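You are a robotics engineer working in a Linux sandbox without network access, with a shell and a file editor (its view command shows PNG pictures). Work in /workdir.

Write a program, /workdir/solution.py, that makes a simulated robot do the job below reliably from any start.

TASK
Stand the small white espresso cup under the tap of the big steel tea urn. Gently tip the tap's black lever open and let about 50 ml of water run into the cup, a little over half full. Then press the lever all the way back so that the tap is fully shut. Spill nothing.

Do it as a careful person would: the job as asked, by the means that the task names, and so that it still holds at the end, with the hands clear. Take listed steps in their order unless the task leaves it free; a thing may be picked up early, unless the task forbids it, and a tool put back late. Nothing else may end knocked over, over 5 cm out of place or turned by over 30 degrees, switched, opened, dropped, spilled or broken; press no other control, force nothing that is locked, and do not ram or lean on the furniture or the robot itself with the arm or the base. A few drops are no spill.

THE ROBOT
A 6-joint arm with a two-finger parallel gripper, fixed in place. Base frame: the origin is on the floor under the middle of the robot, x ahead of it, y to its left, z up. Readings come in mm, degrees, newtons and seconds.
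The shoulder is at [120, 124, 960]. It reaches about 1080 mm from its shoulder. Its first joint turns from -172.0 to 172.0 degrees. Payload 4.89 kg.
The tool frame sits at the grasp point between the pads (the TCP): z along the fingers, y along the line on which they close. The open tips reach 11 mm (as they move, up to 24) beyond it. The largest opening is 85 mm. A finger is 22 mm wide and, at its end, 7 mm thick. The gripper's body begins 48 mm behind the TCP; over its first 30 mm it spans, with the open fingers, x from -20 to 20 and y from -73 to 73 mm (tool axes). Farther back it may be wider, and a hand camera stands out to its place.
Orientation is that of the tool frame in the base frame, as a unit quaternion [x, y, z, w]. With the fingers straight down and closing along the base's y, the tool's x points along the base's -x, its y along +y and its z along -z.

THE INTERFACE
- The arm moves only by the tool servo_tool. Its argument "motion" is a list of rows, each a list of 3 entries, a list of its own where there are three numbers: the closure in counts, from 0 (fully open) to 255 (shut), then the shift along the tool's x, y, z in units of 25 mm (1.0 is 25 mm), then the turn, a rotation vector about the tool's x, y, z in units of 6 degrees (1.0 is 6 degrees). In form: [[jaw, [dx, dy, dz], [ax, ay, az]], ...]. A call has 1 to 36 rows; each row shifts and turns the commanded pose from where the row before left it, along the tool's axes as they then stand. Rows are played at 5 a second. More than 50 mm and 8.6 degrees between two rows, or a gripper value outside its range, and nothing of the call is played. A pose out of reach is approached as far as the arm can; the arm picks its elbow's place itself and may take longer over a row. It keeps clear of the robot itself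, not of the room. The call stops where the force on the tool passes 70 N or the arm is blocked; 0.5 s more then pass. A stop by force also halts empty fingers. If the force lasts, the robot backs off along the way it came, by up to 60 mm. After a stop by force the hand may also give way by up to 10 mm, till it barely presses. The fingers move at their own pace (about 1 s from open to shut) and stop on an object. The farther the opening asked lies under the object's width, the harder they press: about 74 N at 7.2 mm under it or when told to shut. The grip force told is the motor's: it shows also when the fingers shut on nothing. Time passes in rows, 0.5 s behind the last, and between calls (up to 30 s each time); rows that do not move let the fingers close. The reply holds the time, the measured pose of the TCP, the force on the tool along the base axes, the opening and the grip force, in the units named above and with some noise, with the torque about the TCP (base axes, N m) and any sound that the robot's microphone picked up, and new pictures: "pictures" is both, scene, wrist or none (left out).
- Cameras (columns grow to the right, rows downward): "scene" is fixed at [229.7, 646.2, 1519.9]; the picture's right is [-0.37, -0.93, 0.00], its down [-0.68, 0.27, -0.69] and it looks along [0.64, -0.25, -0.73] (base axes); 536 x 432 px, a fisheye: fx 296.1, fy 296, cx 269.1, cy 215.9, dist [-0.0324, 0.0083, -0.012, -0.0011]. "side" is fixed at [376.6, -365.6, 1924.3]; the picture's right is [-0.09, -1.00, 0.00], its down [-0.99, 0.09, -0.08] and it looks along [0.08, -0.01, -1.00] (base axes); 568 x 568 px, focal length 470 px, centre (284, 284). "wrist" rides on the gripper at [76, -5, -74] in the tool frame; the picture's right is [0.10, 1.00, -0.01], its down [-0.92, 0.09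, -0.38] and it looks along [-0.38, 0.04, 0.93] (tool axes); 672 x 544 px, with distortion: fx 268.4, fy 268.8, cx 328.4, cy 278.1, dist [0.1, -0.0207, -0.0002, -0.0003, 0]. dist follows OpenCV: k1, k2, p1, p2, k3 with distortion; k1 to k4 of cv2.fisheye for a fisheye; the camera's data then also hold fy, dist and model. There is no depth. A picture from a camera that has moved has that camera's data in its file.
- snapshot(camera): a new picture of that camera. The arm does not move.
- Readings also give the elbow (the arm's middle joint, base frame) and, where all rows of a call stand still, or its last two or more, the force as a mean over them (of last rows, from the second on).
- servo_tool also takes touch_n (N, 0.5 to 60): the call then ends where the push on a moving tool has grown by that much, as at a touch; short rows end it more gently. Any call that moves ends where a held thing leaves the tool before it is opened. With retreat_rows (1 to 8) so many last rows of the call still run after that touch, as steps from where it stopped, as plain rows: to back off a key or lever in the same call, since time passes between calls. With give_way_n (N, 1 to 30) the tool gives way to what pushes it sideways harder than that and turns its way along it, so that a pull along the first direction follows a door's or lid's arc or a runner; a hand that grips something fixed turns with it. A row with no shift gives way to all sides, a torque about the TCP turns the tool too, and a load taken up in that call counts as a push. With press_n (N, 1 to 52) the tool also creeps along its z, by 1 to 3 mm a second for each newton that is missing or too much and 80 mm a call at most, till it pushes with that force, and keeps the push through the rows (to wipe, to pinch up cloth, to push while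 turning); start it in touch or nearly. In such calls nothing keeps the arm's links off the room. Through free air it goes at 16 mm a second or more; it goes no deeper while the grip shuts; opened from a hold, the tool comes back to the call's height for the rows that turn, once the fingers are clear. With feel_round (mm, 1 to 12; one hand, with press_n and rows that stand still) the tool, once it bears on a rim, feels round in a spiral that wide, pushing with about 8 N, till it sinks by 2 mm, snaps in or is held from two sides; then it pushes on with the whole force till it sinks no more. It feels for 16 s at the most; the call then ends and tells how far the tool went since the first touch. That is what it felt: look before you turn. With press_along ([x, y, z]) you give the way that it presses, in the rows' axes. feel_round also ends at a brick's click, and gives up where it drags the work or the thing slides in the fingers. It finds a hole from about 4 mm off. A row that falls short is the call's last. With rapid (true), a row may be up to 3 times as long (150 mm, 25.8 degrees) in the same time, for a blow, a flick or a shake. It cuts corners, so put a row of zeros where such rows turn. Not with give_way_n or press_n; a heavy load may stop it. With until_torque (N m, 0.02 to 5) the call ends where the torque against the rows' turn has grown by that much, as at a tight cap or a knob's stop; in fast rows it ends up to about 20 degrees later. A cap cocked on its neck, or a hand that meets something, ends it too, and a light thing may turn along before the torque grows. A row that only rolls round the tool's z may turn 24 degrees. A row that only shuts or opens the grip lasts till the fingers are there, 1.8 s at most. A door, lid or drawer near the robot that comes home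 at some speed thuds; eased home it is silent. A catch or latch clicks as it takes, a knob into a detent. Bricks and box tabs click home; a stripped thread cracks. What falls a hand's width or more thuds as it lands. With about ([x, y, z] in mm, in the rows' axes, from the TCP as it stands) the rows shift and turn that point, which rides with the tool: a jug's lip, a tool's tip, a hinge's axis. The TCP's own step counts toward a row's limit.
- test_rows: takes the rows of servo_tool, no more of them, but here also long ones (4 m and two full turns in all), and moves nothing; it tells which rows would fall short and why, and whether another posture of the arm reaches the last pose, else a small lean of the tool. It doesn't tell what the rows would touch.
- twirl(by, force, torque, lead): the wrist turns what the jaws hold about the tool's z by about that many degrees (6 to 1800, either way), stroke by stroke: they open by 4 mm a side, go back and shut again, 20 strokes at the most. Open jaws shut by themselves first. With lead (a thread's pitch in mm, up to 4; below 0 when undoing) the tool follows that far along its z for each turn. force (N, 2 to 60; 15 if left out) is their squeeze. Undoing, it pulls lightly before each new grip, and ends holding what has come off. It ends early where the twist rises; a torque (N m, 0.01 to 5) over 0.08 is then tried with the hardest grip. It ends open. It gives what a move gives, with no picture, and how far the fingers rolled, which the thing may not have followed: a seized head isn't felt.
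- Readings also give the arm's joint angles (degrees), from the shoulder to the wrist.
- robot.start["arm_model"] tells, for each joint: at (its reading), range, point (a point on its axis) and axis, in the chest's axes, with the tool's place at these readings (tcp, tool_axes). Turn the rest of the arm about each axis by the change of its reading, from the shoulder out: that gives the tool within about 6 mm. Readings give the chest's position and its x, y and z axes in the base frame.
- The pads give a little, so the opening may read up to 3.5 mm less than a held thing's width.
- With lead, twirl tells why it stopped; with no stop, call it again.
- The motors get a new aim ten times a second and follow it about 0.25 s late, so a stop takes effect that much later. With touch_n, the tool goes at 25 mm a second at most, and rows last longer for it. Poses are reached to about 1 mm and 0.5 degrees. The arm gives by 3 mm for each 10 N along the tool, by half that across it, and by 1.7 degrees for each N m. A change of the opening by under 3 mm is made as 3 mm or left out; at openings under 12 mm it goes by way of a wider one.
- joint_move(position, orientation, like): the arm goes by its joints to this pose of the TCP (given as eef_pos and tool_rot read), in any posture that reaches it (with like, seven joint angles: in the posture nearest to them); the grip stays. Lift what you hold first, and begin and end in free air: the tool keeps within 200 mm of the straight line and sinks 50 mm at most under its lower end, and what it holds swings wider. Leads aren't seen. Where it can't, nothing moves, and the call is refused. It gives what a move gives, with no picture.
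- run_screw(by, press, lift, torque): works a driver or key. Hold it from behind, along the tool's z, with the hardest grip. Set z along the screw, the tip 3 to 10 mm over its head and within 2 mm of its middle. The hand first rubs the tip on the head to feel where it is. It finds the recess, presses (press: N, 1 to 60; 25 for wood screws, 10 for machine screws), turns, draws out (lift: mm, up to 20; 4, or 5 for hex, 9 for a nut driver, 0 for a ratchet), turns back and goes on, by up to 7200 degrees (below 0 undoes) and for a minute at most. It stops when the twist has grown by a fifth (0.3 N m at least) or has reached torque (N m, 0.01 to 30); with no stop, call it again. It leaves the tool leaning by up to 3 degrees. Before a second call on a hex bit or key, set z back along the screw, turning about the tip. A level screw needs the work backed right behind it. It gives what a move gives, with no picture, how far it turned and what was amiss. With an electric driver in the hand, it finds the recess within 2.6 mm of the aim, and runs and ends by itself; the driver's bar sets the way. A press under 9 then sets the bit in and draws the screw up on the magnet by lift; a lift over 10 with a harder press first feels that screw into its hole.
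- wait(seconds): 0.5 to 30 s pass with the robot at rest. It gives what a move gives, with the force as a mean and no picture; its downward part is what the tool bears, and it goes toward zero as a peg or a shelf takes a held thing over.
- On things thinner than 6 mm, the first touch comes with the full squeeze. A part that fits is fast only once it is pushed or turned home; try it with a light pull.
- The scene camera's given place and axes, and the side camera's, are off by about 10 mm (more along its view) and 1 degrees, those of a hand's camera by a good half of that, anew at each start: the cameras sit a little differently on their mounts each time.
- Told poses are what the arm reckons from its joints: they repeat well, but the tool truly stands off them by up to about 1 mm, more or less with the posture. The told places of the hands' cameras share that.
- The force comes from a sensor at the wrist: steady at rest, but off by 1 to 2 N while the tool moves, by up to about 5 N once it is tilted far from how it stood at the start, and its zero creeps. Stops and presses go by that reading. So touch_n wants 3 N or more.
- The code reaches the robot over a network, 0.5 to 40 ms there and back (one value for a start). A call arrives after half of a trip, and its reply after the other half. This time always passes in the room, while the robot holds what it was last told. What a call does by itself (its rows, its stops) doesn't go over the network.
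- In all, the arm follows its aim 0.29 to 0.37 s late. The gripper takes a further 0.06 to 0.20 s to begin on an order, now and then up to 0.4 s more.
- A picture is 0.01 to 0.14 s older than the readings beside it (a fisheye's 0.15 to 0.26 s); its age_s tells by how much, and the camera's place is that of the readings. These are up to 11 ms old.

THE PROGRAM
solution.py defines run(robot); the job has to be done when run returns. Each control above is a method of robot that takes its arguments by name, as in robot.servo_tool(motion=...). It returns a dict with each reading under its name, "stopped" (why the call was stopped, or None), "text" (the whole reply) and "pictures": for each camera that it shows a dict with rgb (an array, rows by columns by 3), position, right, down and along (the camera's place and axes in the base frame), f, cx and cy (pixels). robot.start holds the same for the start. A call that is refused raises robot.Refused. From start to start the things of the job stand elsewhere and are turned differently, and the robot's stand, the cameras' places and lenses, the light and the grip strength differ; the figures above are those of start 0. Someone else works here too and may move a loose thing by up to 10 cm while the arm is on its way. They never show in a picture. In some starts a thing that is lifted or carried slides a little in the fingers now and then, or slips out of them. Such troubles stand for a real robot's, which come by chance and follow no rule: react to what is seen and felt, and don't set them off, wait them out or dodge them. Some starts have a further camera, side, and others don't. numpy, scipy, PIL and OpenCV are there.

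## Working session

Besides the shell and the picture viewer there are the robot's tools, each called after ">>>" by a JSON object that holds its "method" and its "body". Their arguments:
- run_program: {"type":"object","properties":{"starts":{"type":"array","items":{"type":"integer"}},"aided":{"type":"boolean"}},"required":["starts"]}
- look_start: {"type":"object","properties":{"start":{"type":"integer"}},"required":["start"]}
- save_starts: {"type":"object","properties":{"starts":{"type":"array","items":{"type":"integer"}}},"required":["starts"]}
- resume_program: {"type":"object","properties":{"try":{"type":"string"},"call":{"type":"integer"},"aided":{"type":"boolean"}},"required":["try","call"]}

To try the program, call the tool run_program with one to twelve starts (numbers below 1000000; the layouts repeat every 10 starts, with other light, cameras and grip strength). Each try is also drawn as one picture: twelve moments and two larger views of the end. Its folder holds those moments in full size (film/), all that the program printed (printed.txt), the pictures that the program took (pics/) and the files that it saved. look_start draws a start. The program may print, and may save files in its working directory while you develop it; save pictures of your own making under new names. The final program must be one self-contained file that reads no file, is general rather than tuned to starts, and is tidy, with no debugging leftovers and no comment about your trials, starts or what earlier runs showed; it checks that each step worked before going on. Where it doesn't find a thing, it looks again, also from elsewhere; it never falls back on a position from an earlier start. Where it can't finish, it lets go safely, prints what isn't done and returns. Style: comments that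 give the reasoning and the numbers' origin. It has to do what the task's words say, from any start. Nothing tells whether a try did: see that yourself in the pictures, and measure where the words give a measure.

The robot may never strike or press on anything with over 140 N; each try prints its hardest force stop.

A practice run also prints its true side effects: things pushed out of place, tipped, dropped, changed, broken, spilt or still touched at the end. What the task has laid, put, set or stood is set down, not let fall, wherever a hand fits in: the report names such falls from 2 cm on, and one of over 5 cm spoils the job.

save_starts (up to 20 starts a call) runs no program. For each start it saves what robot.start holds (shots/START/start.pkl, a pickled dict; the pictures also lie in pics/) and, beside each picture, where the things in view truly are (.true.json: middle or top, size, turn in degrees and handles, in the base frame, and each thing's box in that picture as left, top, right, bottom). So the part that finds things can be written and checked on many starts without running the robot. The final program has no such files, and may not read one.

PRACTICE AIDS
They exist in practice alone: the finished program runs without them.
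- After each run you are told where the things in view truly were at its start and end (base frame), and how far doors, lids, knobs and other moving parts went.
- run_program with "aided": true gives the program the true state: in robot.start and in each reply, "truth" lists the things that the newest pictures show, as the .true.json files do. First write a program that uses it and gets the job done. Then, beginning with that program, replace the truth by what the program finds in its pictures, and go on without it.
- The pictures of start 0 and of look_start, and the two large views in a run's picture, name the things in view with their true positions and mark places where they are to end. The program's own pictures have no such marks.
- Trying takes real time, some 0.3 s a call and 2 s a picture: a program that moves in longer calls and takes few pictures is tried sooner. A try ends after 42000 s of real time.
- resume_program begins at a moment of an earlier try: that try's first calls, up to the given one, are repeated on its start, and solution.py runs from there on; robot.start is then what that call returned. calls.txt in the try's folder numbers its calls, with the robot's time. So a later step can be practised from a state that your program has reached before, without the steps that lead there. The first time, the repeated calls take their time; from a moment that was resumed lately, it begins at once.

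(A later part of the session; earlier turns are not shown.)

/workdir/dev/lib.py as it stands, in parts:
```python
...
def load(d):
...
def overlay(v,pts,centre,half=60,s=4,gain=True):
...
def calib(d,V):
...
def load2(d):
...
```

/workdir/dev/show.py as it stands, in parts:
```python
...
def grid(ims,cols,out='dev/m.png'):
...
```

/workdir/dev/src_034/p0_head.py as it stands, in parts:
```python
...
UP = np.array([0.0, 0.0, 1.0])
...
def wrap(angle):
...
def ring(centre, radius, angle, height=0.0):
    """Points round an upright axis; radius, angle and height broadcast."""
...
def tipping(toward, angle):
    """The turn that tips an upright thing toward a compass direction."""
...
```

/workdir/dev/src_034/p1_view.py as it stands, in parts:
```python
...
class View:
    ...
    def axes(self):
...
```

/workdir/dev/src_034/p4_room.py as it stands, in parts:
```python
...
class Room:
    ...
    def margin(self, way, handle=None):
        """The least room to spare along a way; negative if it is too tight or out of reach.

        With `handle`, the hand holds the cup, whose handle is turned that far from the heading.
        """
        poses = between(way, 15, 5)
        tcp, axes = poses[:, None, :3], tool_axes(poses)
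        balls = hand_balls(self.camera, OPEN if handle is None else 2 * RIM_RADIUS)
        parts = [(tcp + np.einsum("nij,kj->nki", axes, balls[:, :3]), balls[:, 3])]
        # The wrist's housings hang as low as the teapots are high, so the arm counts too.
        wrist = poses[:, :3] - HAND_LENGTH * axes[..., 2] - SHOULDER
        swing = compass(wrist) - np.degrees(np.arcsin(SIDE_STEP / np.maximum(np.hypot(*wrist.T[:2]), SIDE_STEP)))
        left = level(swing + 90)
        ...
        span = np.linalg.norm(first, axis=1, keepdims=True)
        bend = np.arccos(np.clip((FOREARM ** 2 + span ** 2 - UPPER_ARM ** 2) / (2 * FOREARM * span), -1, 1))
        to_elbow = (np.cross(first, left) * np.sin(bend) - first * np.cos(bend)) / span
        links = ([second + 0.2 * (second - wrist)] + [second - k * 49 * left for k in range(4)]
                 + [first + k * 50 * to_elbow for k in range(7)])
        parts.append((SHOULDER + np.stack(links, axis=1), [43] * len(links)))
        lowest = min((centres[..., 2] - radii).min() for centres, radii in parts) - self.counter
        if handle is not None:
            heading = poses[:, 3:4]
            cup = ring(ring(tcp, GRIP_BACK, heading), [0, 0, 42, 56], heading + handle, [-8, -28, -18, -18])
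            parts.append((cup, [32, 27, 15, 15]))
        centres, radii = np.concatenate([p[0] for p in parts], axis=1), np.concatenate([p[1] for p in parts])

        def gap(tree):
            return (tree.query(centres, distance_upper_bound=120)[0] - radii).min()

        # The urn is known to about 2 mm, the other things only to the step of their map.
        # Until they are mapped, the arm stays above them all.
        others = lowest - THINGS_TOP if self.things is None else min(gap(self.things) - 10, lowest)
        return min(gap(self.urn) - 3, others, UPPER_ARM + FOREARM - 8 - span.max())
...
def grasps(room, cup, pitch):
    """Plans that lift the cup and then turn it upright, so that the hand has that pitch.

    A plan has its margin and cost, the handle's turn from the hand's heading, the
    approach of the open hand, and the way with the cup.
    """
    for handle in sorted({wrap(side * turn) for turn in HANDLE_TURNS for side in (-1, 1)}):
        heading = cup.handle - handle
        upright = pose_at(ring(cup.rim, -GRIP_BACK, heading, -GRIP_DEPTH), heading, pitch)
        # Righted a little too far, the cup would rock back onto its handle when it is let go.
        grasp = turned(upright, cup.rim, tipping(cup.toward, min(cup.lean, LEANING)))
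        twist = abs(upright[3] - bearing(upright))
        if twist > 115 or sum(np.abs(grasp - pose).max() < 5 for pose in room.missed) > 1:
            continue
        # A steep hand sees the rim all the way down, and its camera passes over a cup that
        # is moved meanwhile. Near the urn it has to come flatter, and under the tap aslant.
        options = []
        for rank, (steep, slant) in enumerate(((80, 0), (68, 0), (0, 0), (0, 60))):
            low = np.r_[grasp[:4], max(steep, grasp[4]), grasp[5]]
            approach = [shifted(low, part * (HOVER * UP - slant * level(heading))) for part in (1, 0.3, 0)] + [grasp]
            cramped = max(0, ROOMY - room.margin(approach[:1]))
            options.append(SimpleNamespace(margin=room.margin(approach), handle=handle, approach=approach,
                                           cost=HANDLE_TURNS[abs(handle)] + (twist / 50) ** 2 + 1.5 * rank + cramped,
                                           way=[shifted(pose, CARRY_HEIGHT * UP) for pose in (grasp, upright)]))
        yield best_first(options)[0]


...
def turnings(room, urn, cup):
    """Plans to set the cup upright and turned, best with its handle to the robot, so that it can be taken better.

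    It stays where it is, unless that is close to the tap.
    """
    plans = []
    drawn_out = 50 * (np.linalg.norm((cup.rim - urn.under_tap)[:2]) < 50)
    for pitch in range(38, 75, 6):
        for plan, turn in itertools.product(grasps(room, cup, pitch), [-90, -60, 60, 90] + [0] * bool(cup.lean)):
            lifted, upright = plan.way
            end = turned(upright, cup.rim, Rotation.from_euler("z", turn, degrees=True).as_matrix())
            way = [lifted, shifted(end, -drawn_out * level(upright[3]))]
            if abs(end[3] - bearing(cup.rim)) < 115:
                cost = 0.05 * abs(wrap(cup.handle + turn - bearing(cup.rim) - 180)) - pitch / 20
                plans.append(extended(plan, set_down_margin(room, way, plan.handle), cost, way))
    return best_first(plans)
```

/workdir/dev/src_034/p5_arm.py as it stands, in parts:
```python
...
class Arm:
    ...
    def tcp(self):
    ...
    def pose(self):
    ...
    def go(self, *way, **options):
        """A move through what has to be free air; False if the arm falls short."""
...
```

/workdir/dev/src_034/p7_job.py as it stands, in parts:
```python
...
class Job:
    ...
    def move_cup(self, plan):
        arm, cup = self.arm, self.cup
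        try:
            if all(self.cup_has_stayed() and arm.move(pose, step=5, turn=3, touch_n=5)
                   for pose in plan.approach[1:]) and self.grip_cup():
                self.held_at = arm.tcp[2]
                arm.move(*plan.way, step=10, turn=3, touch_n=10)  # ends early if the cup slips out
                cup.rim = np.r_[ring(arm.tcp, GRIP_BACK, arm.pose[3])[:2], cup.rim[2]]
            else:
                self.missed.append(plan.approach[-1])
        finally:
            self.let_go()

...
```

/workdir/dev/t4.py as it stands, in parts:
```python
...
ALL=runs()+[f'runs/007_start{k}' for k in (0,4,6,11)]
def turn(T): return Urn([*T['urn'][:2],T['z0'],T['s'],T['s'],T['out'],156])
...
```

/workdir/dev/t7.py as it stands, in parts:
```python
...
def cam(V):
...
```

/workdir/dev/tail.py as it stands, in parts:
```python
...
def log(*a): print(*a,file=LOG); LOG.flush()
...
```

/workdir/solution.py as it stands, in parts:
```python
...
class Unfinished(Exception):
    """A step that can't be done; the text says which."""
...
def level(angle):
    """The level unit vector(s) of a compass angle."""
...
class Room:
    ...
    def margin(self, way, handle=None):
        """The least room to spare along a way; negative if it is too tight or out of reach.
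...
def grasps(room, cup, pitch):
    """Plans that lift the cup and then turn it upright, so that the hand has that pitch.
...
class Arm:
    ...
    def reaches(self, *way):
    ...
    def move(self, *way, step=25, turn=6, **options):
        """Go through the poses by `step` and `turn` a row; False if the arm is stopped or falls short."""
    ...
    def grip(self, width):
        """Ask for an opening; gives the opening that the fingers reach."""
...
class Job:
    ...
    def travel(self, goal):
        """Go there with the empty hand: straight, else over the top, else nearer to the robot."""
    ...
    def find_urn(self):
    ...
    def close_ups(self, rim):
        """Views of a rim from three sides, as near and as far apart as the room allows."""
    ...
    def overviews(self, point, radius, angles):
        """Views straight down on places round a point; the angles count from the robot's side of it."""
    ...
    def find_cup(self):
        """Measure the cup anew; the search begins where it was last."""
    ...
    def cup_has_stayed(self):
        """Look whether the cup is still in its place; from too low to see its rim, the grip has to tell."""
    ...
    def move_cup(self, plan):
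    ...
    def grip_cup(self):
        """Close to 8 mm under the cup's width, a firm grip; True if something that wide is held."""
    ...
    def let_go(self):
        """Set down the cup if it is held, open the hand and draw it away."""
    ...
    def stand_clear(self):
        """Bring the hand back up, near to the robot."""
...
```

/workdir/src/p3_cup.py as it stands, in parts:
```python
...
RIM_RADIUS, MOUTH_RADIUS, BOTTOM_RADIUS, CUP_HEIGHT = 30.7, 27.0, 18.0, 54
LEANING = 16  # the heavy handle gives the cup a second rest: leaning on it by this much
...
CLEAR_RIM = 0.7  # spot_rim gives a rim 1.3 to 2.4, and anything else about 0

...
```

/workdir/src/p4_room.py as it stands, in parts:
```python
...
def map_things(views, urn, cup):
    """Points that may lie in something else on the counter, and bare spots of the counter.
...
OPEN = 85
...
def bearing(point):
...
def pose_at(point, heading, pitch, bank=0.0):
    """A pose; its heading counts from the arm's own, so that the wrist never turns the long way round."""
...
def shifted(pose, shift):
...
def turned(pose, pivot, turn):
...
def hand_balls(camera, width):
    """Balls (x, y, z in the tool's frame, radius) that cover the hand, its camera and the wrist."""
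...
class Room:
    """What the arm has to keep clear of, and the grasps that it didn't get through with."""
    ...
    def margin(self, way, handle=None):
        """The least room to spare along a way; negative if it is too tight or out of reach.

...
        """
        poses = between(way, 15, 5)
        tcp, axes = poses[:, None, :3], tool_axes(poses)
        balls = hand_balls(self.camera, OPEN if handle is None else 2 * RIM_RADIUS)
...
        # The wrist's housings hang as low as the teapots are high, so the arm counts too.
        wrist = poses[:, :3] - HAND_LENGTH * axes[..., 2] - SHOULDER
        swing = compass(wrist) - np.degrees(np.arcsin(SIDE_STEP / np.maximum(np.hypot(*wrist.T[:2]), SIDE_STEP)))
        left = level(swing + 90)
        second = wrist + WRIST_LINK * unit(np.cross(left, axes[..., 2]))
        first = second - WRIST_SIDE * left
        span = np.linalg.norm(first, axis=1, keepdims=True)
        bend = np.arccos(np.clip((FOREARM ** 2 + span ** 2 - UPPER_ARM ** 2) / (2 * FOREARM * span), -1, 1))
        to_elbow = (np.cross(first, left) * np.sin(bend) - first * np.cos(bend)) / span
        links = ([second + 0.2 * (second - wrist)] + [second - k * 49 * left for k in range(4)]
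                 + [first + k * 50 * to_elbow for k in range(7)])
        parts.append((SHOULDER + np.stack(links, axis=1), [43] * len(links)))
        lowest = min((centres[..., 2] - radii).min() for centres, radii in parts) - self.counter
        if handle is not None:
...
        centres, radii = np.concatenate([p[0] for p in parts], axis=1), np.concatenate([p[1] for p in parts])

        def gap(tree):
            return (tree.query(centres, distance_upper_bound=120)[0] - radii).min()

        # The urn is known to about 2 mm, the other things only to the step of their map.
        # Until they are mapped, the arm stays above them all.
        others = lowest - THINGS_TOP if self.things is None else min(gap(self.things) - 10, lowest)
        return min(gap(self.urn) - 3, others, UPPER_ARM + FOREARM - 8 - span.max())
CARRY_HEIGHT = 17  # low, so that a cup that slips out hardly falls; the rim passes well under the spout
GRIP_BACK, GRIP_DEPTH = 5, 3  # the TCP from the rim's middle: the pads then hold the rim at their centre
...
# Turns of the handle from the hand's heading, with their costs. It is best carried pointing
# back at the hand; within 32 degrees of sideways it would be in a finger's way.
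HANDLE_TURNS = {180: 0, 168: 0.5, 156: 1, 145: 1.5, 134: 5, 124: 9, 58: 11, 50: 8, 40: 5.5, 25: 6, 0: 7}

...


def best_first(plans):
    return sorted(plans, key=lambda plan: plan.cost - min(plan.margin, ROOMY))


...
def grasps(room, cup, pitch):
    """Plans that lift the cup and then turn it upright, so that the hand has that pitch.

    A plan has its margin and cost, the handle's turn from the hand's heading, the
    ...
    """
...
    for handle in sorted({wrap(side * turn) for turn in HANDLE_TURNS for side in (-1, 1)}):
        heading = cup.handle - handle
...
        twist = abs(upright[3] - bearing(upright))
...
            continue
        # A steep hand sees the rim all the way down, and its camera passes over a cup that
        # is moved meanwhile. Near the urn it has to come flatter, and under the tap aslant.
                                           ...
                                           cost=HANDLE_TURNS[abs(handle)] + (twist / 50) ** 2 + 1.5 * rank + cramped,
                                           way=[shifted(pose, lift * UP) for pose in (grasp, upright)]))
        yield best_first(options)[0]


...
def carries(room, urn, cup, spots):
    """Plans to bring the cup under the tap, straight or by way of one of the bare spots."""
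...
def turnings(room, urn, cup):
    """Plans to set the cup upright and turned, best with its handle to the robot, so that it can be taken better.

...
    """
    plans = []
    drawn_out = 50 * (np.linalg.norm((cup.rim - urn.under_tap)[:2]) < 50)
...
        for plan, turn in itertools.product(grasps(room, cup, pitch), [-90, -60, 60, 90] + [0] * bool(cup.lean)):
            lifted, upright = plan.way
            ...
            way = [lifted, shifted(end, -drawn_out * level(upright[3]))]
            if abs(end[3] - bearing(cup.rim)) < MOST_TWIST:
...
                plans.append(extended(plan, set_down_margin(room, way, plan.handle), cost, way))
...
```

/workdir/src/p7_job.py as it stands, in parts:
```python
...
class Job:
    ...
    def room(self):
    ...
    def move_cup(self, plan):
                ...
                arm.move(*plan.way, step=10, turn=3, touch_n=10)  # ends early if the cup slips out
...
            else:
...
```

```bash
cd /workdir && cat > /tmp/ed1.py <<'E'
import sys; sys.path.insert(0,'.')
from dev.sub import sub
sub('src/p3_cup.py',
("""CLEAR_RIM = 0.7""","""LYING = 80  # toppled, it rests on its conical wall and on the handle,
LYING_HANDLE = 70  # which is then this far round from the wall's lowest line
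CLEAR_RIM = 0.7"""))
sub('src/p4_room.py',
("""        With `handle`, the hand holds the cup, whose handle is turned that far from the heading.
""","""        With `handle`, the hand holds the cup, which ends upright with its handle that far from the heading.
"""),
("""        balls = hand_balls(self.camera, OPEN if handle is None else 2 * RIM_RADIUS)
        parts = [(tcp + np.einsum("nij,kj->nki", axes, balls[:, :3]), balls[:, 3])]
""","""        balls = hand_balls(self.camera, OPEN if handle is None else 2 * RIM_RADIUS)
        parts = [(tcp + balls[:, :3] @ axes.swapaxes(1, 2), balls[:, 3])]
"""),
("""            heading = poses[:, 3:4]
            cup = ring(ring(tcp, GRIP_BACK, heading), [0, 0, 42, 56], heading + handle, [-8, -28, -18, -18])
            parts.append((cup, [32, 27, 15, 15]))
""","""            cup = ring(rim_in_hand(way[-1]), [0, 0, 42, 56], way[-1][3] + handle, [-11, -31, -21, -21])
            parts.append((tcp + (cup - tcp[-1]) @ axes[-1] @ axes.swapaxes(1, 2), [32, 27, 15, 15]))
"""),
("""def best_first(plans):""",'''def rim_in_hand(pose):
    """The middle of the rim of an upright cup that is held in this pose."""
    return ring(pose[:3], math.copysign(GRIP_BACK, 90 - pose[4]), pose[3], GRIP_DEPTH)


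def best_first(plans):'''),
("""    for handle in sorted({wrap(side * turn) for turn in HANDLE_TURNS for side in (-1, 1)}):
        heading = cup.handle - handle
        upright = pose_at(ring(cup.rim, -GRIP_BACK, heading, -GRIP_DEPTH), heading, pitch)
        # Righted a little too far, the cup would rock back onto its handle when it is let go.
        grasp = turned(upright, cup.rim, tipping(cup.toward, min(cup.lean, LEANING)))
        twist = abs(upright[3] - bearing(upright))
        if twist > 115 or sum(np.abs(grasp - pose).max() < 5 for pose in room.missed) > 1:
            continue
""","""    # Righted a little too far, a leaning cup would rock back onto its handle when it is let go.
    lean, lift = min(cup.lean, LEANING), CARRY_HEIGHT
    if cup.lean == LYING:
        lean, lift = LYING, CARRY_HEIGHT + room.counter + CUP_HEIGHT - cup.rim[2]
    for handle in sorted({wrap(side * turn) for turn in HANDLE_TURNS for side in (-1, 1)}):
        heading = cup.handle - handle
        upright = pose_at(cup.rim, heading, pitch)
        upright = shifted(upright, cup.rim - rim_in_hand(upright))
        grasp = turned(upright, cup.rim, tipping(cup.toward, lean))
        twist = abs(upright[3] - bearing(upright))
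        if twist > MOST_TWIST or sum(np.abs(grasp - pose).max() < 5 for pose in room.missed) > 1:
            continue
"""),
("way=[shifted(pose, CARRY_HEIGHT * UP) for pose in (grasp, upright)]","way=[shifted(pose, lift * UP) for pose in (grasp, upright)]"),
("""# Turns of the handle from""","""MOST_TWIST = 115  # of the hand's heading from the arm's; more would bring the wrist behind the cup
# Turns of the handle from"""),
("""    It stays where it is, unless that is close to the tap.
""","""    It stays where it is, unless that is close to the tap. To raise a cup that lies
    with its mouth to the robot, the hand has to pitch over beyond straight down.
"""),
("""    for pitch in range(38, 75, 6):
""","""    for pitch in (38, 44, 50, 130, 136, 142) if cup.lean == LYING else range(38, 75, 6):
"""),
("< 115:\n                cost = 0.05 * abs(wrap(cup.handle + turn - bearing(cup.rim) - 180)) - pitch / 20",
 "< MOST_TWIST:\n                cost = (abs(wrap(cup.handle + turn - bearing(cup.rim) - 180)) - min(pitch, 180 - pitch)) / 20"))
sub('src/p7_job.py',
("cup.rim = np.r_[ring(arm.tcp, GRIP_BACK, arm.pose[3])[:2], cup.rim[2]]","cup.rim = np.r_[rim_in_hand(arm.pose)[:2], self.urn.counter + CUP_HEIGHT]"))
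E
python /tmp/ed1.py && cat > dev/mc3.py <<'E'
from lib import *
from t4 import ALL,turn
from t7 import cam,desc
part=int(sys.argv[1]); N=int(sys.argv[2]); done=set()
for d in ALL:
    k=int(d.split('start')[-1])%10
    if k in done or k%2!=part: continue
    done.add(k); rng=np.random.default_rng(k)
    V,T=load(d); calib(d,V); u=turn(T); t0=time.time()
    W=[v for v in V if v.tag!='near']; cup0=SimpleNamespace(rim=T['cup']-1.5*UP,handle=T['handle'],lean=0,toward=0)
    P,spots=map_things(W,u,cup0); room=Room(u,cam(V),P); ms=[]
    while len(ms)<N:
        rim=ring(cup0.rim,rng.uniform(40,110),rng.uniform(0,360)); rim[2]=u.counter+30; h=rng.uniform(0,360)
        c=SimpleNamespace(rim=rim,handle=h+rng.choice([-70,70]),toward=h,lean=LYING)
        B=rim+ring(0,[0,0,50],c.handle,[-10,-35,-22])@tipping(h,80).T
        if min((room.urn.query(B)[0]-[34,28,19]).min(),(room.things.query(B)[0]-[34,28,19]).min())<0 or np.linalg.norm((spots-rim)[:,:2],axis=1).min()>70: continue
        pl=carries(room,u,c,spots); m=pl[0].margin if pl else -99
        t=turnings(room,u,c); mt=t[0].margin if t else -99
        ms.append((round(wrap(h-bearing(rim))),round(m),round(mt)))
    print(k,*sorted(ms),round((time.time()-t0)/N,1),flush=True)
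E
(timeout 500 python dev/mc3.py 0 8 > /tmp/a0 2>&1 &  timeout 500 python dev/mc3.py 1 8 > /tmp/a1 2>&1; wait); cat /tmp/a0 /tmp/a1
```

```text
2 (-83, 3, 7) (-75, 3, 9) (-63, 1, 9) (-38, -16, -29) (-26, 4, 9) (36, -21, -21) (115, 3, 9) (163, -21, 7) 6.3
8 (-171, -27, 7) (-160, -28, 7) (7, -14, 9) (98, 3, 9) (125, 3, 7) (134, -21, 7) (145, -21, 7) (173, -25, 7) 2.6
4 (-137, -21, -14) (-77, 3, 9) (-50, 3, 9) (-48, 6, 9) (11, -11, 9) (13, 6, 9) (21, -21, 9) (81, -21, -21) 7.0
6 (-141, -46, 7) (-109, -43, 3) (-54, -13, -13) (-9, -44, -43) (26, -21, -23) (49, -21, -21) (124, -43, 7) (173, -47, -18) 7.4
0 (-94, -50, -50) (-74, -19, -32) (-56, -21, -18) (-7, 3, 9) (33, -4, 3) (39, -21, -21) (60, 3, 9) (61, -2, 7) 3.7
1 (-129, -21, 7) (-87, 0, 7) (-11, -12, 9) (46, -7, 9) (65, -7, 7) (96, -7, 7) (100, 0, 7) (157, -21, 7) 2.0
3 (-180, -22, 7) (-144, -13, -21) (-104, -28, 7) (-80, 1, 9) (-35, 1, 9) (87, 9, 9) (113, 9, 7) (140, -16, -6) 4.2
5 (-167, -25, 7) (-121, 9, 7) (-117, -21, 7) (-62, 9, 9) (45, 9, 9) (47, 8, 9) (74, 8, 9) (128, 2, 7) 3.5
7 (-140, -21, 7) (-128, -4, 2) (-110, -33, -37) (-22, -1, -4) (39, -8, -8) (63, 3, 9) (83, 3, 9) (133, -21, 7) 8.7
9 (-177, -22, 7) (-152, -14, 7) (-84, -17, -11) (-71, -29, -35) (-3, 0, 9) (7, 3, -2) (49, 0, 9) (179, -22, -23) 2.8
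```

```bash
cd /workdir && cat > dev/lay.py <<'E'

# ---- dev: lay the cup on its side, then take views
def lay(job,robot):
    import random
    arm=job.arm
    job.find_urn(); job.overviews(job.urn.under_tap, 260, (-50, -20))
    for attempt in range(4):
        job.find_cup(); cup=job.cup; urn=job.urn
        job.things,spots=map_things(arm.views,urn,cup); room=job.room; opts=[]
        for pitch in (40,46,136):
            for p in grasps(room,cup,pitch):
                if abs(p.handle) not in ((50,58,40) if pitch<90 else (124,134,145)) or p.margin<0: continue
                lifted,upright=p.way
                for _ in range(25):
                    tw=random.uniform(-115,115); sh=random.uniform(0,60)*level(random.uniform(0,360))
                    if np.linalg.norm((spots-cup.rim-sh)[:,:2],axis=1).min()>55: continue
                    up=shifted(turned(upright,cup.rim,Rotation.from_euler('z',bearing(cup.rim)+tw-upright[3],degrees=True).as_matrix()),sh)
                    toward=up[3]+p.handle-np.sign(p.handle)*(70 if pitch<90 else -70)
                    ly=turned(up,rim_in_hand(up),tipping(toward,80)); down=shifted(ly,-(17+23)*UP)
                    m=min(room.margin([down,ly,upright],p.handle),room.margin([down,shifted(down,80*UP)]))
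                    if m>0: opts.append((p,ly,down,toward,rim_in_hand(up)))
        random.shuffle(opts); log('options',len(opts))
        for p,ly,down,toward,rim in opts[:10]:
            if arm.reaches(*p.approach,*p.way,ly,down) and job.travel(p.approach[0]): break
        else:
            t=[p for p in turnings(room,urn,cup) if p.margin>0]
            t.sort(key=lambda p:abs(wrap(p.way[-1][3]+p.handle-bearing(cup.rim))))
            for p in t:
                if arm.reaches(*p.approach,*p.way) and job.travel(p.approach[0]): job.move_cup(p); break
            continue
        if all(job.cup_has_stayed() and arm.move(q,step=5,turn=3,touch_n=5) for q in p.approach[1:]) and job.grip_cup():
            arm.move(*p.way,ly,step=10,turn=3,touch_n=10); arm.move(shifted(down,-4*UP),step=1.5,touch_n=4)
            arm.grip(OPEN); arm.move(shifted(arm.pose,80*UP),step=5,touch_n=10)
            log('LAID toward',wrap(toward),'rel',wrap(toward-bearing(rim)),rim); cup.rim=np.r_[rim[:2],cup.rim[2]]+random.uniform(30,110)*level(random.uniform(0,360))
            return
        job.let_go()
    raise Unfinished('not laid')
E
cat > dev/lay_data.py <<'E'
def _run(robot):
    job=Job(robot); lay(job,robot); arm=job.arm; n=len(arm.views); last=job.cup.rim
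    a=job.close_ups(last); b=job.overviews(last,130,(-70,0,70))
    T=[t for t in robot.snapshot(camera='wrist')['truth'] if t['name']=='espresso cup']
    c=job.close_ups(np.r_[T[0]['centre'][:2],job.urn.counter+30]) if T else []
    pickle.dump(dict(n=n,a=len(a),b=len(b),c=len(c),last=last,T=T),open('lay.pkl','wb'))
    job.stand_clear()
E
cat src/p*.py dev/tail.py dev/lay.py dev/lay_data.py > solution.py; python -c "import solution" ; rm -f log.txt
```

```text
(no output)
```

>>> {"method": "run_program", "body": {"starts": [20,21,22,23,24,25,26,27,28,29], "aided": true}}

```text
start 20: the program ran to its end; ended at 255 s after 109 calls; force stops 0; side effects: espresso cup tipped; picture: runs/035_start20/film.png
truly, at the start (base frame, mm): espresso cup middle [547.0, -543.0, 910.0], turned 75.0 degrees; tea urn tap lever middle [490.0, -666.0, 1053.0], turned to 0.0 degrees (shut 0.0, open 60.0); teapot lid middle [249.0, -589.0, 1010.0], turned -154.0 degrees; teapot middle [252.0, -587.0, 941.0], turned -154.0 degrees
truly, at the end (base frame, mm): espresso cup middle [480.0, -517.0, 902.0], turned 74.0 degrees; teapot lid middle [249.0, -589.0, 1010.0], turned -154.0 degrees; tea urn tap lever middle [490.0, -666.0, 1053.0], turned to 0.0 degrees (shut 0.0, open 60.0); teapot middle [252.0, -587.0, 941.0], turned -154.0 degrees
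truly, parts that move: tea urn tap lever turns from 0 (shut) to 60 (open) degrees: 0 at the start, 0 to 0 on the way, 0 at the end; tea urn heat dial turns from 180 (shut) to 0 (open) degrees: 180 at the start, 180 to 180 on the way, 180 at the end; hot chocolate machine mains switch turns from 0 (shut) to 50 (open) degrees: -0 at the start, -0 to -0 on the way, -0 at the end

start 21: the program ran to its end; ended at 271 s after 116 calls; force stops 0; side effects: espresso cup tipped; picture: runs/035_start21/film.png
truly, at the start (base frame, mm): espresso cup middle [403.0, -411.0, 933.0], turned -138.0 degrees
truly, at the end (base frame, mm): espresso cup middle [395.0, -408.0, 925.0], turned -104.0 degrees; teapot lid middle [141.0, -644.0, 1036.0], turned 160.0 degrees; tea urn tap lever middle [367.0, -728.0, 1081.0], turned to 0.0 degrees (shut 0.0, open 60.0)
truly, parts that move: tea urn tap lever turns from 0 (shut) to 60 (open) degrees: 0 at the start, 0 to 0 on the way, 0 at the end; tea urn heat dial turns from 180 (shut) to 0 (open) degrees: 180 at the start, 180 to 180 on the way, 180 at the end

start 22: the program ran to its end; ended at 275 s after 113 calls; force stops 0; side effects: espresso cup tipped; picture: runs/035_start22/film.png
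truly, at the start (base frame, mm): espresso cup middle [642.0, -544.0, 901.0], turned -51.0 degrees; teapot lid middle [104.0, -549.0, 1001.0], turned 159.0 degrees; teapot middle [107.0, -550.0, 932.0], turned 159.0 degrees; tea bag middle [-119.0, -601.0, 882.0]; tea bag middle [-127.0, -679.0, 882.0]; tea bag middle [-207.0, -592.0, 882.0]; tea box middle [-171.0, -674.0, 894.0], turned 174.0 degrees; teapot lid middle [13.0, -858.0, 1001.0], turned -159.0 degrees
truly, at the end (base frame, mm): espresso cup middle [619.0, -483.0, 894.0], turned -44.0 degrees
truly, parts that move: tea urn tap lever turns from 0 (shut) to 60 (open) degrees: 0 at the start, 0 to 0 on the way, 0 at the end; tea urn heat dial turns from 180 (shut) to 0 (open) degrees: 180 at the start, 180 to 180 on the way, 180 at the end; hot chocolate machine mains switch turns from 0 (shut) to 50 (open) degrees: -0 at the start, -0 to -0 on the way, -0 at the end; tea top drawer slides from 0 (shut) to 392 (open) mm: 0 at the start, 0 to 0 on the way, 0 at the end

start 23: the program ran to its end; ended at 312 s after 130 calls; force stops 0; side effects: espresso cup tipped; picture: runs/035_start23/film.png
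truly, at the start (base frame, mm): espresso cup middle [432.0, -300.0, 945.0], turned 39.0 degrees; teapot lid middle [242.0, -588.0, 1049.0], turned 156.0 degrees; teapot middle [245.0, -590.0, 978.0], turned 156.0 degrees
truly, at the end (base frame, mm): espresso cup middle [380.0, -294.0, 937.0], turned 156.0 degrees; teapot lid middle [242.0, -588.0, 1049.0], turned 156.0 degrees; tea urn tap lever middle [555.0, -605.0, 1094.0], turned to 0.0 degrees (shut 0.0, open 60.0); teapot middle [245.0, -590.0, 978.0], turned 156.0 degrees
truly, parts that move: tea urn tap lever turns from 0 (shut) to 60 (open) degrees: 0 at the start, 0 to 0 on the way, 0 at the end; tea urn heat dial turns from 180 (shut) to 0 (open) degrees: 180 at the start, 180 to 180 on the way, 180 at the end

start 24: the program crashed; ended at 446 s after 173 calls; force stops 0; side effects: espresso cup tipped; picture: runs/035_start24/film.png
truly, at the start (base frame, mm): espresso cup middle [803.0, -338.0, 926.0], turned 58.0 degrees; teapot lid middle [183.0, -589.0, 1028.0], turned 165.0 degrees; teapot middle [186.0, -590.0, 958.0], turned 165.0 degrees; tea urn tap lever middle [517.0, -632.0, 1072.0], turned to 0.0 degrees (shut 0.0, open 60.0); tea bag middle [-3.0, -660.0, 907.0]
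truly, at the end (base frame, mm): espresso cup middle [732.0, -337.0, 919.0], turned 67.0 degrees; tea urn tap lever middle [517.0, -632.0, 1072.0], turned to 0.0 degrees (shut 0.0, open 60.0); tea urn heat dial middle [593.0, -643.0, 950.0], turned to 180.0 degrees (shut 180.0, open 0.0); tea urn middle [582.0, -745.0, 1094.0], turned -150.0 degrees; hot chocolate machine mains switch middle [1049.0, -409.0, 1308.0], turned to -0.0 degrees (shut 0.0, open 50.0); saucer middle [915.0, -718.0, 964.0], turned 41.0 degrees; saucer middle [915.0, -718.0, 953.0], turned 41.0 degrees; saucer middle [915.0, -718.0, 942.0], turned 41.0 degrees; half cup button middle [1097.0, -414.0, 1249.0], slid to -0.0 (shut 0.0, open 4.0); tea top drawer middle [836.0, -441.0, 696.0], slid to 0.0 (shut 0.0, open 400.0); saucer middle [915.0, -718.0, 931.0], turned 41.0 degrees; urn lid middle [594.0, -768.0, 1306.0], turned -150.0 degrees; saucer middle [915.0, -718.0, 920.0], turned 41.0 degrees; saucer middle [915.0, -718.0, 909.0], turned 41.0 degrees
truly, parts that move: tea urn tap lever turns from 0 (shut) to 60 (open) degrees: 0 at the start, 0 to 0 on the way, 0 at the end; tea urn heat dial turns from 180 (shut) to 0 (open) degrees: 180 at the start, 180 to 180 on the way, 180 at the end; hot chocolate machine mains switch turns from 0 (shut) to 50 (open) degrees: -0 at the start, -0 to -0 on the way, -0 at the end; half cup button slides from 0 (shut) to 4 (open) mm: -0 at the start, -0 to -0 on the way, -0 at the end; tea top drawer slides from 0 (shut) to 400 (open) mm: 0 at the start, 0 to 0 on the way, 0 at the end; vanilla syrup pump slides from 0 (shut) to 13 (open) mm: -0 at the start, -0 to -0 on the way, -0 at the end
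Traceback (most recent call last):
  File "solution.py", line 1331, in run
    try: _run(Spy(robot))
         ~~~~^^^^^^^^^^^^
  File "solution.py", line 1375, in _run
    job=Job(robot); lay(job,robot); arm=job.arm; n=len(arm.views); last=job.cup.rim
                    ~~~^^^^^^^^^^^
  File "solution.py", line 1344, in lay
    job.find_cup(); cup=job.cup; urn=job.urn
    ~~~~~~~~~~~~^^
  File "solution.py", line 1306, in g
    try: r=f(self,*a,**k)
           ~^^^^^^^^^^^^^
  File "solution.py", line 1084, in find_cup
    raise Unfinished("the espresso cup wasn't found")
<run_path>.Unfinished: the espresso cup wasn't found

start 25: the program ran to its end; ended at 264 s after 125 calls; force stops 0; side effects: espresso cup tipped; picture: runs/035_start25/film.png
truly, at the start (base frame, mm): espresso cup middle [449.0, -478.0, 946.0], turned -43.0 degrees; teapot lid middle [80.0, -654.0, 1050.0], turned 156.0 degrees
truly, at the end (base frame, mm): espresso cup middle [342.0, -386.0, 936.0], turned 58.0 degrees
truly, parts that move: tea urn tap lever turns from 0 (shut) to 60 (open) degrees: 0 at the start, 0 to 0 on the way, 0 at the end; tea urn heat dial turns from 180 (shut) to 0 (open) degrees: 180 at the start, 180 to 180 on the way, 180 at the end; tea top drawer slides from 0 (shut) to 412 (open) mm: 0 at the start, 0 to 0 on the way, 0 at the end

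start 26: the program ran to its end; ended at 294 s after 131 calls; force stops 0; side effects: espresso cup tipped; picture: runs/035_start26/film.png
truly, at the start (base frame, mm): espresso cup middle [604.0, 32.0, 919.0], turned 73.0 degrees; half cup button middle [565.0, 525.0, 1242.0], slid to -0.0 (shut 0.0, open 4.0)
truly, at the end (base frame, mm): espresso cup middle [592.0, -59.0, 911.0], turned 9.0 degrees; urn lid middle [819.0, -54.0, 1298.0], turned -139.0 degrees; tea urn tap lever middle [718.0, 64.0, 1064.0], turned to 0.0 degrees (shut 0.0, open 60.0); teapot lid middle [539.0, -320.0, 1020.0], turned -7.0 degrees; teapot middle [535.0, -320.0, 951.0], turned -7.0 degrees
truly, parts that move: half cup button slides from 0 (shut) to 4 (open) mm: -0 at the start, -0 to -0 on the way, -0 at the end; hot chocolate button slides from 0 (shut) to 4 (open) mm: -0 at the start, -0 to -0 on the way, -0 at the end; hot chocolate machine mains switch turns from 0 (shut) to 50 (open) degrees: -0 at the start, -0 to -0 on the way, -0 at the end; tea urn tap lever turns from 0 (shut) to 60 (open) degrees: 0 at the start, 0 to 0 on the way, 0 at the end; tea urn heat dial turns from 180 (shut) to 0 (open) degrees: 180 at the start, 180 to 180 on the way, 180 at the end

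start 27: the program crashed; ended at 278 s after 121 calls; force stops 0; side effects: espresso cup tipped; picture: runs/035_start27/film.png
truly, at the start (base frame, mm): espresso cup middle [329.0, -484.0, 910.0], turned 69.0 degrees; teapot lid middle [126.0, -545.0, 1009.0], turned -100.0 degrees; teapot middle [126.0, -542.0, 941.0], turned -100.0 degrees; tea urn tap lever middle [472.0, -680.0, 1052.0], turned to 0.0 degrees (shut 0.0, open 60.0); urn lid middle [410.0, -820.0, 1281.0], turned 156.0 degrees
truly, at the end (base frame, mm): espresso cup middle [378.0, -404.0, 902.0], turned 37.0 degrees; teapot lid middle [126.0, -545.0, 1009.0], turned -100.0 degrees; teapot lid middle [45.0, -904.0, 1009.0], turned -159.0 degrees; teapot middle [126.0, -542.0, 941.0], turned -100.0 degrees; teapot middle [48.0, -903.0, 941.0], turned -159.0 degrees; tea bag middle [-139.0, -680.0, 891.0]; tea bag middle [-131.0, -602.0, 891.0]; tea bag middle [-146.0, -758.0, 891.0]; tea box middle [-182.0, -676.0, 902.0], turned 175.0 degrees; tea bag middle [-226.0, -672.0, 891.0]; tea bag middle [-219.0, -594.0, 891.0]; tea bag middle [-234.0, -750.0, 891.0]; tea urn middle [420.0, -797.0, 1074.0], turned 156.0 degrees; urn lid middle [410.0, -820.0, 1281.0], turned 156.0 degrees; tea urn tap lever middle [472.0, -680.0, 1052.0], turned to 0.0 degrees (shut 0.0, open 60.0)
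truly, parts that move: tea urn tap lever turns from 0 (shut) to 60 (open) degrees: 0 at the start, 0 to 0 on the way, 0 at the end; tea urn heat dial turns from 180 (shut) to 0 (open) degrees: 180 at the start, 180 to 180 on the way, 180 at the end; hot chocolate machine mains switch turns from 0 (shut) to 50 (open) degrees: -0 at the start, -0 to -0 on the way, -0 at the end; half cup button slides from 0 (shut) to 4 (open) mm: -0 at the start, -0 to -0 on the way, -0 at the end
Traceback (most recent call last):
  File "solution.py", line 1331, in run
    try: _run(Spy(robot))
         ~~~~^^^^^^^^^^^^
  File "solution.py", line 1375, in _run
    job=Job(robot); lay(job,robot); arm=job.arm; n=len(arm.views); last=job.cup.rim
                    ~~~^^^^^^^^^^^
  File "solution.py", line 1344, in lay
    job.find_cup(); cup=job.cup; urn=job.urn
    ~~~~~~~~~~~~^^
  File "solution.py", line 1306, in g
    try: r=f(self,*a,**k)
           ~^^^^^^^^^^^^^
  File "solution.py", line 1084, in find_cup
    raise Unfinished("the espresso cup wasn't found")
<run_path>.Unfinished: the espresso cup wasn't found

start 28: the program ran to its end; ended at 291 s after 117 calls; force stops 0; side effects: espresso cup tipped; picture: runs/035_start28/film.png
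truly, at the start (base frame, mm): espresso cup middle [672.0, -382.0, 911.0], turned 137.0 degrees; teapot lid middle [252.0, -561.0, 1011.0], turned -146.0 degrees; teapot middle [255.0, -559.0, 942.0], turned -146.0 degrees; tea urn tap lever middle [518.0, -664.0, 1054.0], turned to 0.0 degrees (shut 0.0, open 60.0)
truly, at the end (base frame, mm): espresso cup middle [721.0, -417.0, 904.0], turned -60.0 degrees
truly, parts that move: tea urn tap lever turns from 0 (shut) to 60 (open) degrees: 0 at the start, 0 to 0 on the way, 0 at the end; tea urn heat dial turns from 180 (shut) to 0 (open) degrees: 180 at the start, 180 to 180 on the way, 180 at the end; tea top drawer slides from 0 (shut) to 392 (open) mm: 0 at the start, 0 to 0 on the way, 0 at the end

start 29: the program ran to its end; ended at 333 s after 140 calls; force stops 0; side effects: espresso cup tipped; picture: runs/035_start29/film.png
truly, at the start (base frame, mm): espresso cup middle [290.0, -399.0, 924.0], turned 28.0 degrees; teapot lid middle [171.0, -556.0, 1025.0], turned -154.0 degrees; teapot middle [174.0, -554.0, 955.0], turned -154.0 degrees; tea bag middle [-109.0, -626.0, 904.0]; tea bag middle [-117.0, -705.0, 904.0]; tea bag middle [-198.0, -616.0, 904.0]; tea box middle [-162.0, -700.0, 916.0], turned 174.0 degrees; tea bag middle [-207.0, -695.0, 904.0]; tea bag middle [-126.0, -785.0, 904.0]; teapot lid middle [123.0, -889.0, 1025.0], turned -179.0 degrees; tea urn tap lever middle [369.0, -714.0, 1069.0], turned to 0.0 degrees (shut 0.0, open 60.0)
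truly, at the end (base frame, mm): espresso cup middle [293.0, -363.0, 916.0], turned -69.0 degrees; teapot lid middle [171.0, -556.0, 1025.0], turned -154.0 degrees; teapot middle [174.0, -554.0, 955.0], turned -154.0 degrees; tea urn tap lever middle [369.0, -714.0, 1069.0], turned to 0.0 degrees (shut 0.0, open 60.0)
truly, parts that move: tea urn tap lever turns from 0 (shut) to 60 (open) degrees: 0 at the start, 0 to 0 on the way, 0 at the end; tea urn heat dial turns from 180 (shut) to 0 (open) degrees: 180 at the start, 180 to 180 on the way, 180 at the end
```

```bash
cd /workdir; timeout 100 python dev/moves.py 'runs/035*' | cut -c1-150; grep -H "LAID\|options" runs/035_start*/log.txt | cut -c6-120
```

```text
035_start20
   held tilt 0->80 w 59.2 
   released -> 81
035_start21
   held tilt 0->73 w 61.2 
   held tilt 73->78 w 61.2 
   released -> 81
035_start22
   held tilt 0->80 w 59.3 
   released -> 80
035_start23
   MOVED 67 dir-head -171 dir-handle 150 dyaw -1 tilt 0->0 hand over rim 78->21 
   held tilt 0->47 w 61.6 
   held tilt 47->81 w 61.6 
   released -> 80
035_start24
   MOVED 71 dir-head 179 dir-handle 121 dyaw 9 tilt 0->80 hand over rim 79->22 
035_start25
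   MOVED 76 dir-head 127 dir-handle 170 dyaw -2 tilt 0->0 hand over rim 78->21 
   held tilt 0->71 w 61.9 
   held tilt 71->79 w 61.9 
   released -> 81
035_start26
   held tilt 0->81 w 60.8 
   released -> 81
035_start27
   MOVED 59 dir-head 39 dir-handle -30 dyaw -5 tilt 0->16 hand over rim 145->76 
   MOVED 6 dir-head 51 dir-handle -13 dyaw -2 tilt 16->19 hand over rim 63->63 
   MOVED 38 dir-head 92 dir-handle 30 dyaw -25 tilt 19->80 hand over rim 60->139 
035_start28
   held tilt 1->33 w 59.5 
   held tilt 33->69 w 59.5 
   held tilt 69->80 w 59.5 
   released -> 80
035_start29
   held tilt 0->73 w 60.4 
   held tilt 73->79 w 60.4 
   released -> 81
035_start20/log.txt:options 21
035_start20/log.txt:LAID toward -13.605407961352853 rel 37.31779163573927 [ 499.2 -540.9  952.5]
035_start21/log.txt:options 69
035_start21/log.txt:LAID toward -19.213467376864543 rel 28.32296751723908 [ 424.6 -398.4  977.7]
035_start22/log.txt:options 60
035_start22/log.txt:LAID toward -131.01166678475258 rel -88.1567411790496 [ 589.7 -491.4  943.2]
035_start23/log.txt:options 80
035_start23/log.txt:options 46
035_start23/log.txt:LAID toward -108.80222330065965 rel -62.09280368587662 [ 379.8 -339.4  990.3]
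035_start24/log.txt:options 6
035_start25/log.txt:options 78
035_start25/log.txt:options 38
035_start25/log.txt:LAID toward -29.551907069911152 rel 24.838745994408555 [ 356.2 -413.6  991. ]
035_start26/log.txt:options 0
035_start26/log.txt:options 27
035_start26/log.txt:LAID toward 95.01582859837146 rel 99.11928492507002 [570.1 -36.6 962.6]
035_start27/log.txt:options 0
035_start28/log.txt:options 25
035_start28/log.txt:LAID toward -148.40255705177054 rel -115.24202271299652 [ 693.7 -414.   953.7]
035_start29/log.txt:options 0
035_start29/log.txt:options 5
035_start29/log.txt:LAID toward -155.37529864955383 rel -95.18510721901973 [ 264.5 -357.   967.7]
```

```bash
cd /workdir && for s in 24 27; do echo == $s; n=$(grep -n ", 80, \[" runs/035_start$s/log.txt | head -1 | cut -d: -f1); sed -n "$((n-7)),$((n+2))p" runs/035_start$s/log.txt | cut -c1-200; done
```

```text
== 24
66 152.0 13  [764.7, -395.0, 1099.7] [-0.3, 0.3, 0.4] 85.3 0.1 
67 snap [([803.0, -338.0, 926.0], 58.0, 0, [899.0, 954.0]), 0.0]
== 152.0 v19 find_cup [3] [ 793.6 -354.2  955.2] w 1.02 h 58.0 lean 0 s 2.09 off 392.4
options 6
70 174.1 18  [788.1, -354.2, 1032.8] [-0.3, -0.5, 0.9] 85.3 0.1 [([803.0, -338.0, 926.0], 58.0, 0, [899.0, 954.0]), 0.0]
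71 snap [([803.0, -338.0, 926.0], 58.0, 0, [899.0, 954.0]), 0.0]
== 174.1 v20 cup_has_stayed True 
72 177.6 13  [788.4, -354.1, 975.7] [0.1, -0.2, 1.1] 85.3 0.1 [([732.0, -337.0, 919.0], 67.0, 80, [869.0, 968.0]), 0.0]
73 snap [([732.0, -337.0, 919.0], 67.0, 80, [869.0, 968.0]), 0.0]
== 177.6 v21 cup_has_stayed False 
== 27
66 snap [([329.0, -484.0, 910.0], 69.0, 0, [883.0, 937.0]), 0.0]
== 118.6 v17 find_cup [3] [ 323.2 -501.   936.2] w 0.98 h 68.0 lean 0 s 2.47 off 233.8
options 0
69 141.6 19  [321.7, -496.5, 1013.1] [-1.3, 0.1, -0.2] 85.1 0.1 [([375.0, -447.0, 909.0], 64.0, 16, [867.0, 950.0]), 0.0]
70 snap [([379.0, -442.0, 909.0], 62.0, 19, [865.0, 953.0]), 0.0]
== 141.6 v18 cup_has_stayed False 
71 143.1 3  [321.7, -496.5, 1013.1] [-1.2, -0.1, -0.1] 85.1 0.1 
72 147.2 17  [321.3, -495.7, 1092.4] [0.1, -0.7, -0.8] 85.1 0.0 [([378.0, -404.0, 902.0], 37.0, 80, [854.0, 951.0]), 0.0]
== 147.2 v18 let_go None 
74 149.9 10  [359.8, -475.7, 1081.1] [-0.8, -0.6, -1.0] 85.1 0.0 [([378.0, -404.0, 902.0], 37.0, 80, [854.0, 951.0]), 0.0]
```

```bash
cd /workdir && cat > dev/ly.py <<'E'
from lib import *
import re
def cases():
    for s in (20,21,22,23,25,26,28,29):
        d=f'runs/035_start{s}'; D,V,u,T=load2(d); L=pickle.load(open(d+'/lay.pkl','rb')); n=L['n']
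        a,b,c=V[n:n+L['a']],V[n+L['a']:n+L['a']+L['b']],V[n+L['a']+L['b']:]
        tw=float(re.search(r'LAID toward (\S+)',open(d+'/log.txt').read())[1])
        yield SimpleNamespace(s=s,u=u,a=a,b=b,c=c,last=L['last'],T=L['T'],tw=tw,wide=D['cup']['wide'],V=V,camera=D['camera'])
if __name__=='__main__':
    ims=[]
    for c in cases():
        print(c.s,len(c.a),len(c.b),len(c.c),c.T and {k:c.T[0][k] for k in ('centre','yaw','tilt')},round(c.tw))
        if not c.T: continue
        W=(c.b+c.c+c.a)[:6]
        ims+=[overlay(v,np.zeros((0,3)),c.T[0]['centre'],90,1) for v in W]+[np.zeros((180,180,3),np.uint8)]*(6-len(W))
    print(c.T)
    grid(ims,6)
E
timeout 200 python dev/ly.py
```

```text
20 3 2 3 {'centre': [480.0, -517.0, 902.0], 'yaw': 74.0, 'tilt': 81} -14
21 3 3 3 {'centre': [395.0, -408.0, 925.0], 'yaw': -104.0, 'tilt': 81} -19
22 3 3 3 {'centre': [619.0, -483.0, 894.0], 'yaw': -44.0, 'tilt': 80} -131
23 3 3 3 {'centre': [380.0, -294.0, 937.0], 'yaw': 156.0, 'tilt': 80} -109
25 3 3 3 {'centre': [342.0, -386.0, 936.0], 'yaw': 58.0, 'tilt': 81} -30
26 3 3 3 {'centre': [592.0, -59.0, 911.0], 'yaw': 9.0, 'tilt': 81} 95
28 3 3 3 {'centre': [721.0, -417.0, 904.0], 'yaw': -60.0, 'tilt': 80} -148
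29 3 3 3 {'centre': [293.0, -363.0, 916.0], 'yaw': -69.0, 'tilt': 81} -155
[{'name': 'espresso cup', 'centre': [293.0, -363.0, 916.0], 'size': [99.0, 60.0, 56.0], 'yaw': -69.0, 'tilt': 81, 'foot_top_z': [867.0, 965.0], 'handles': [[304.0, -402.0, 902.0]]}]
```

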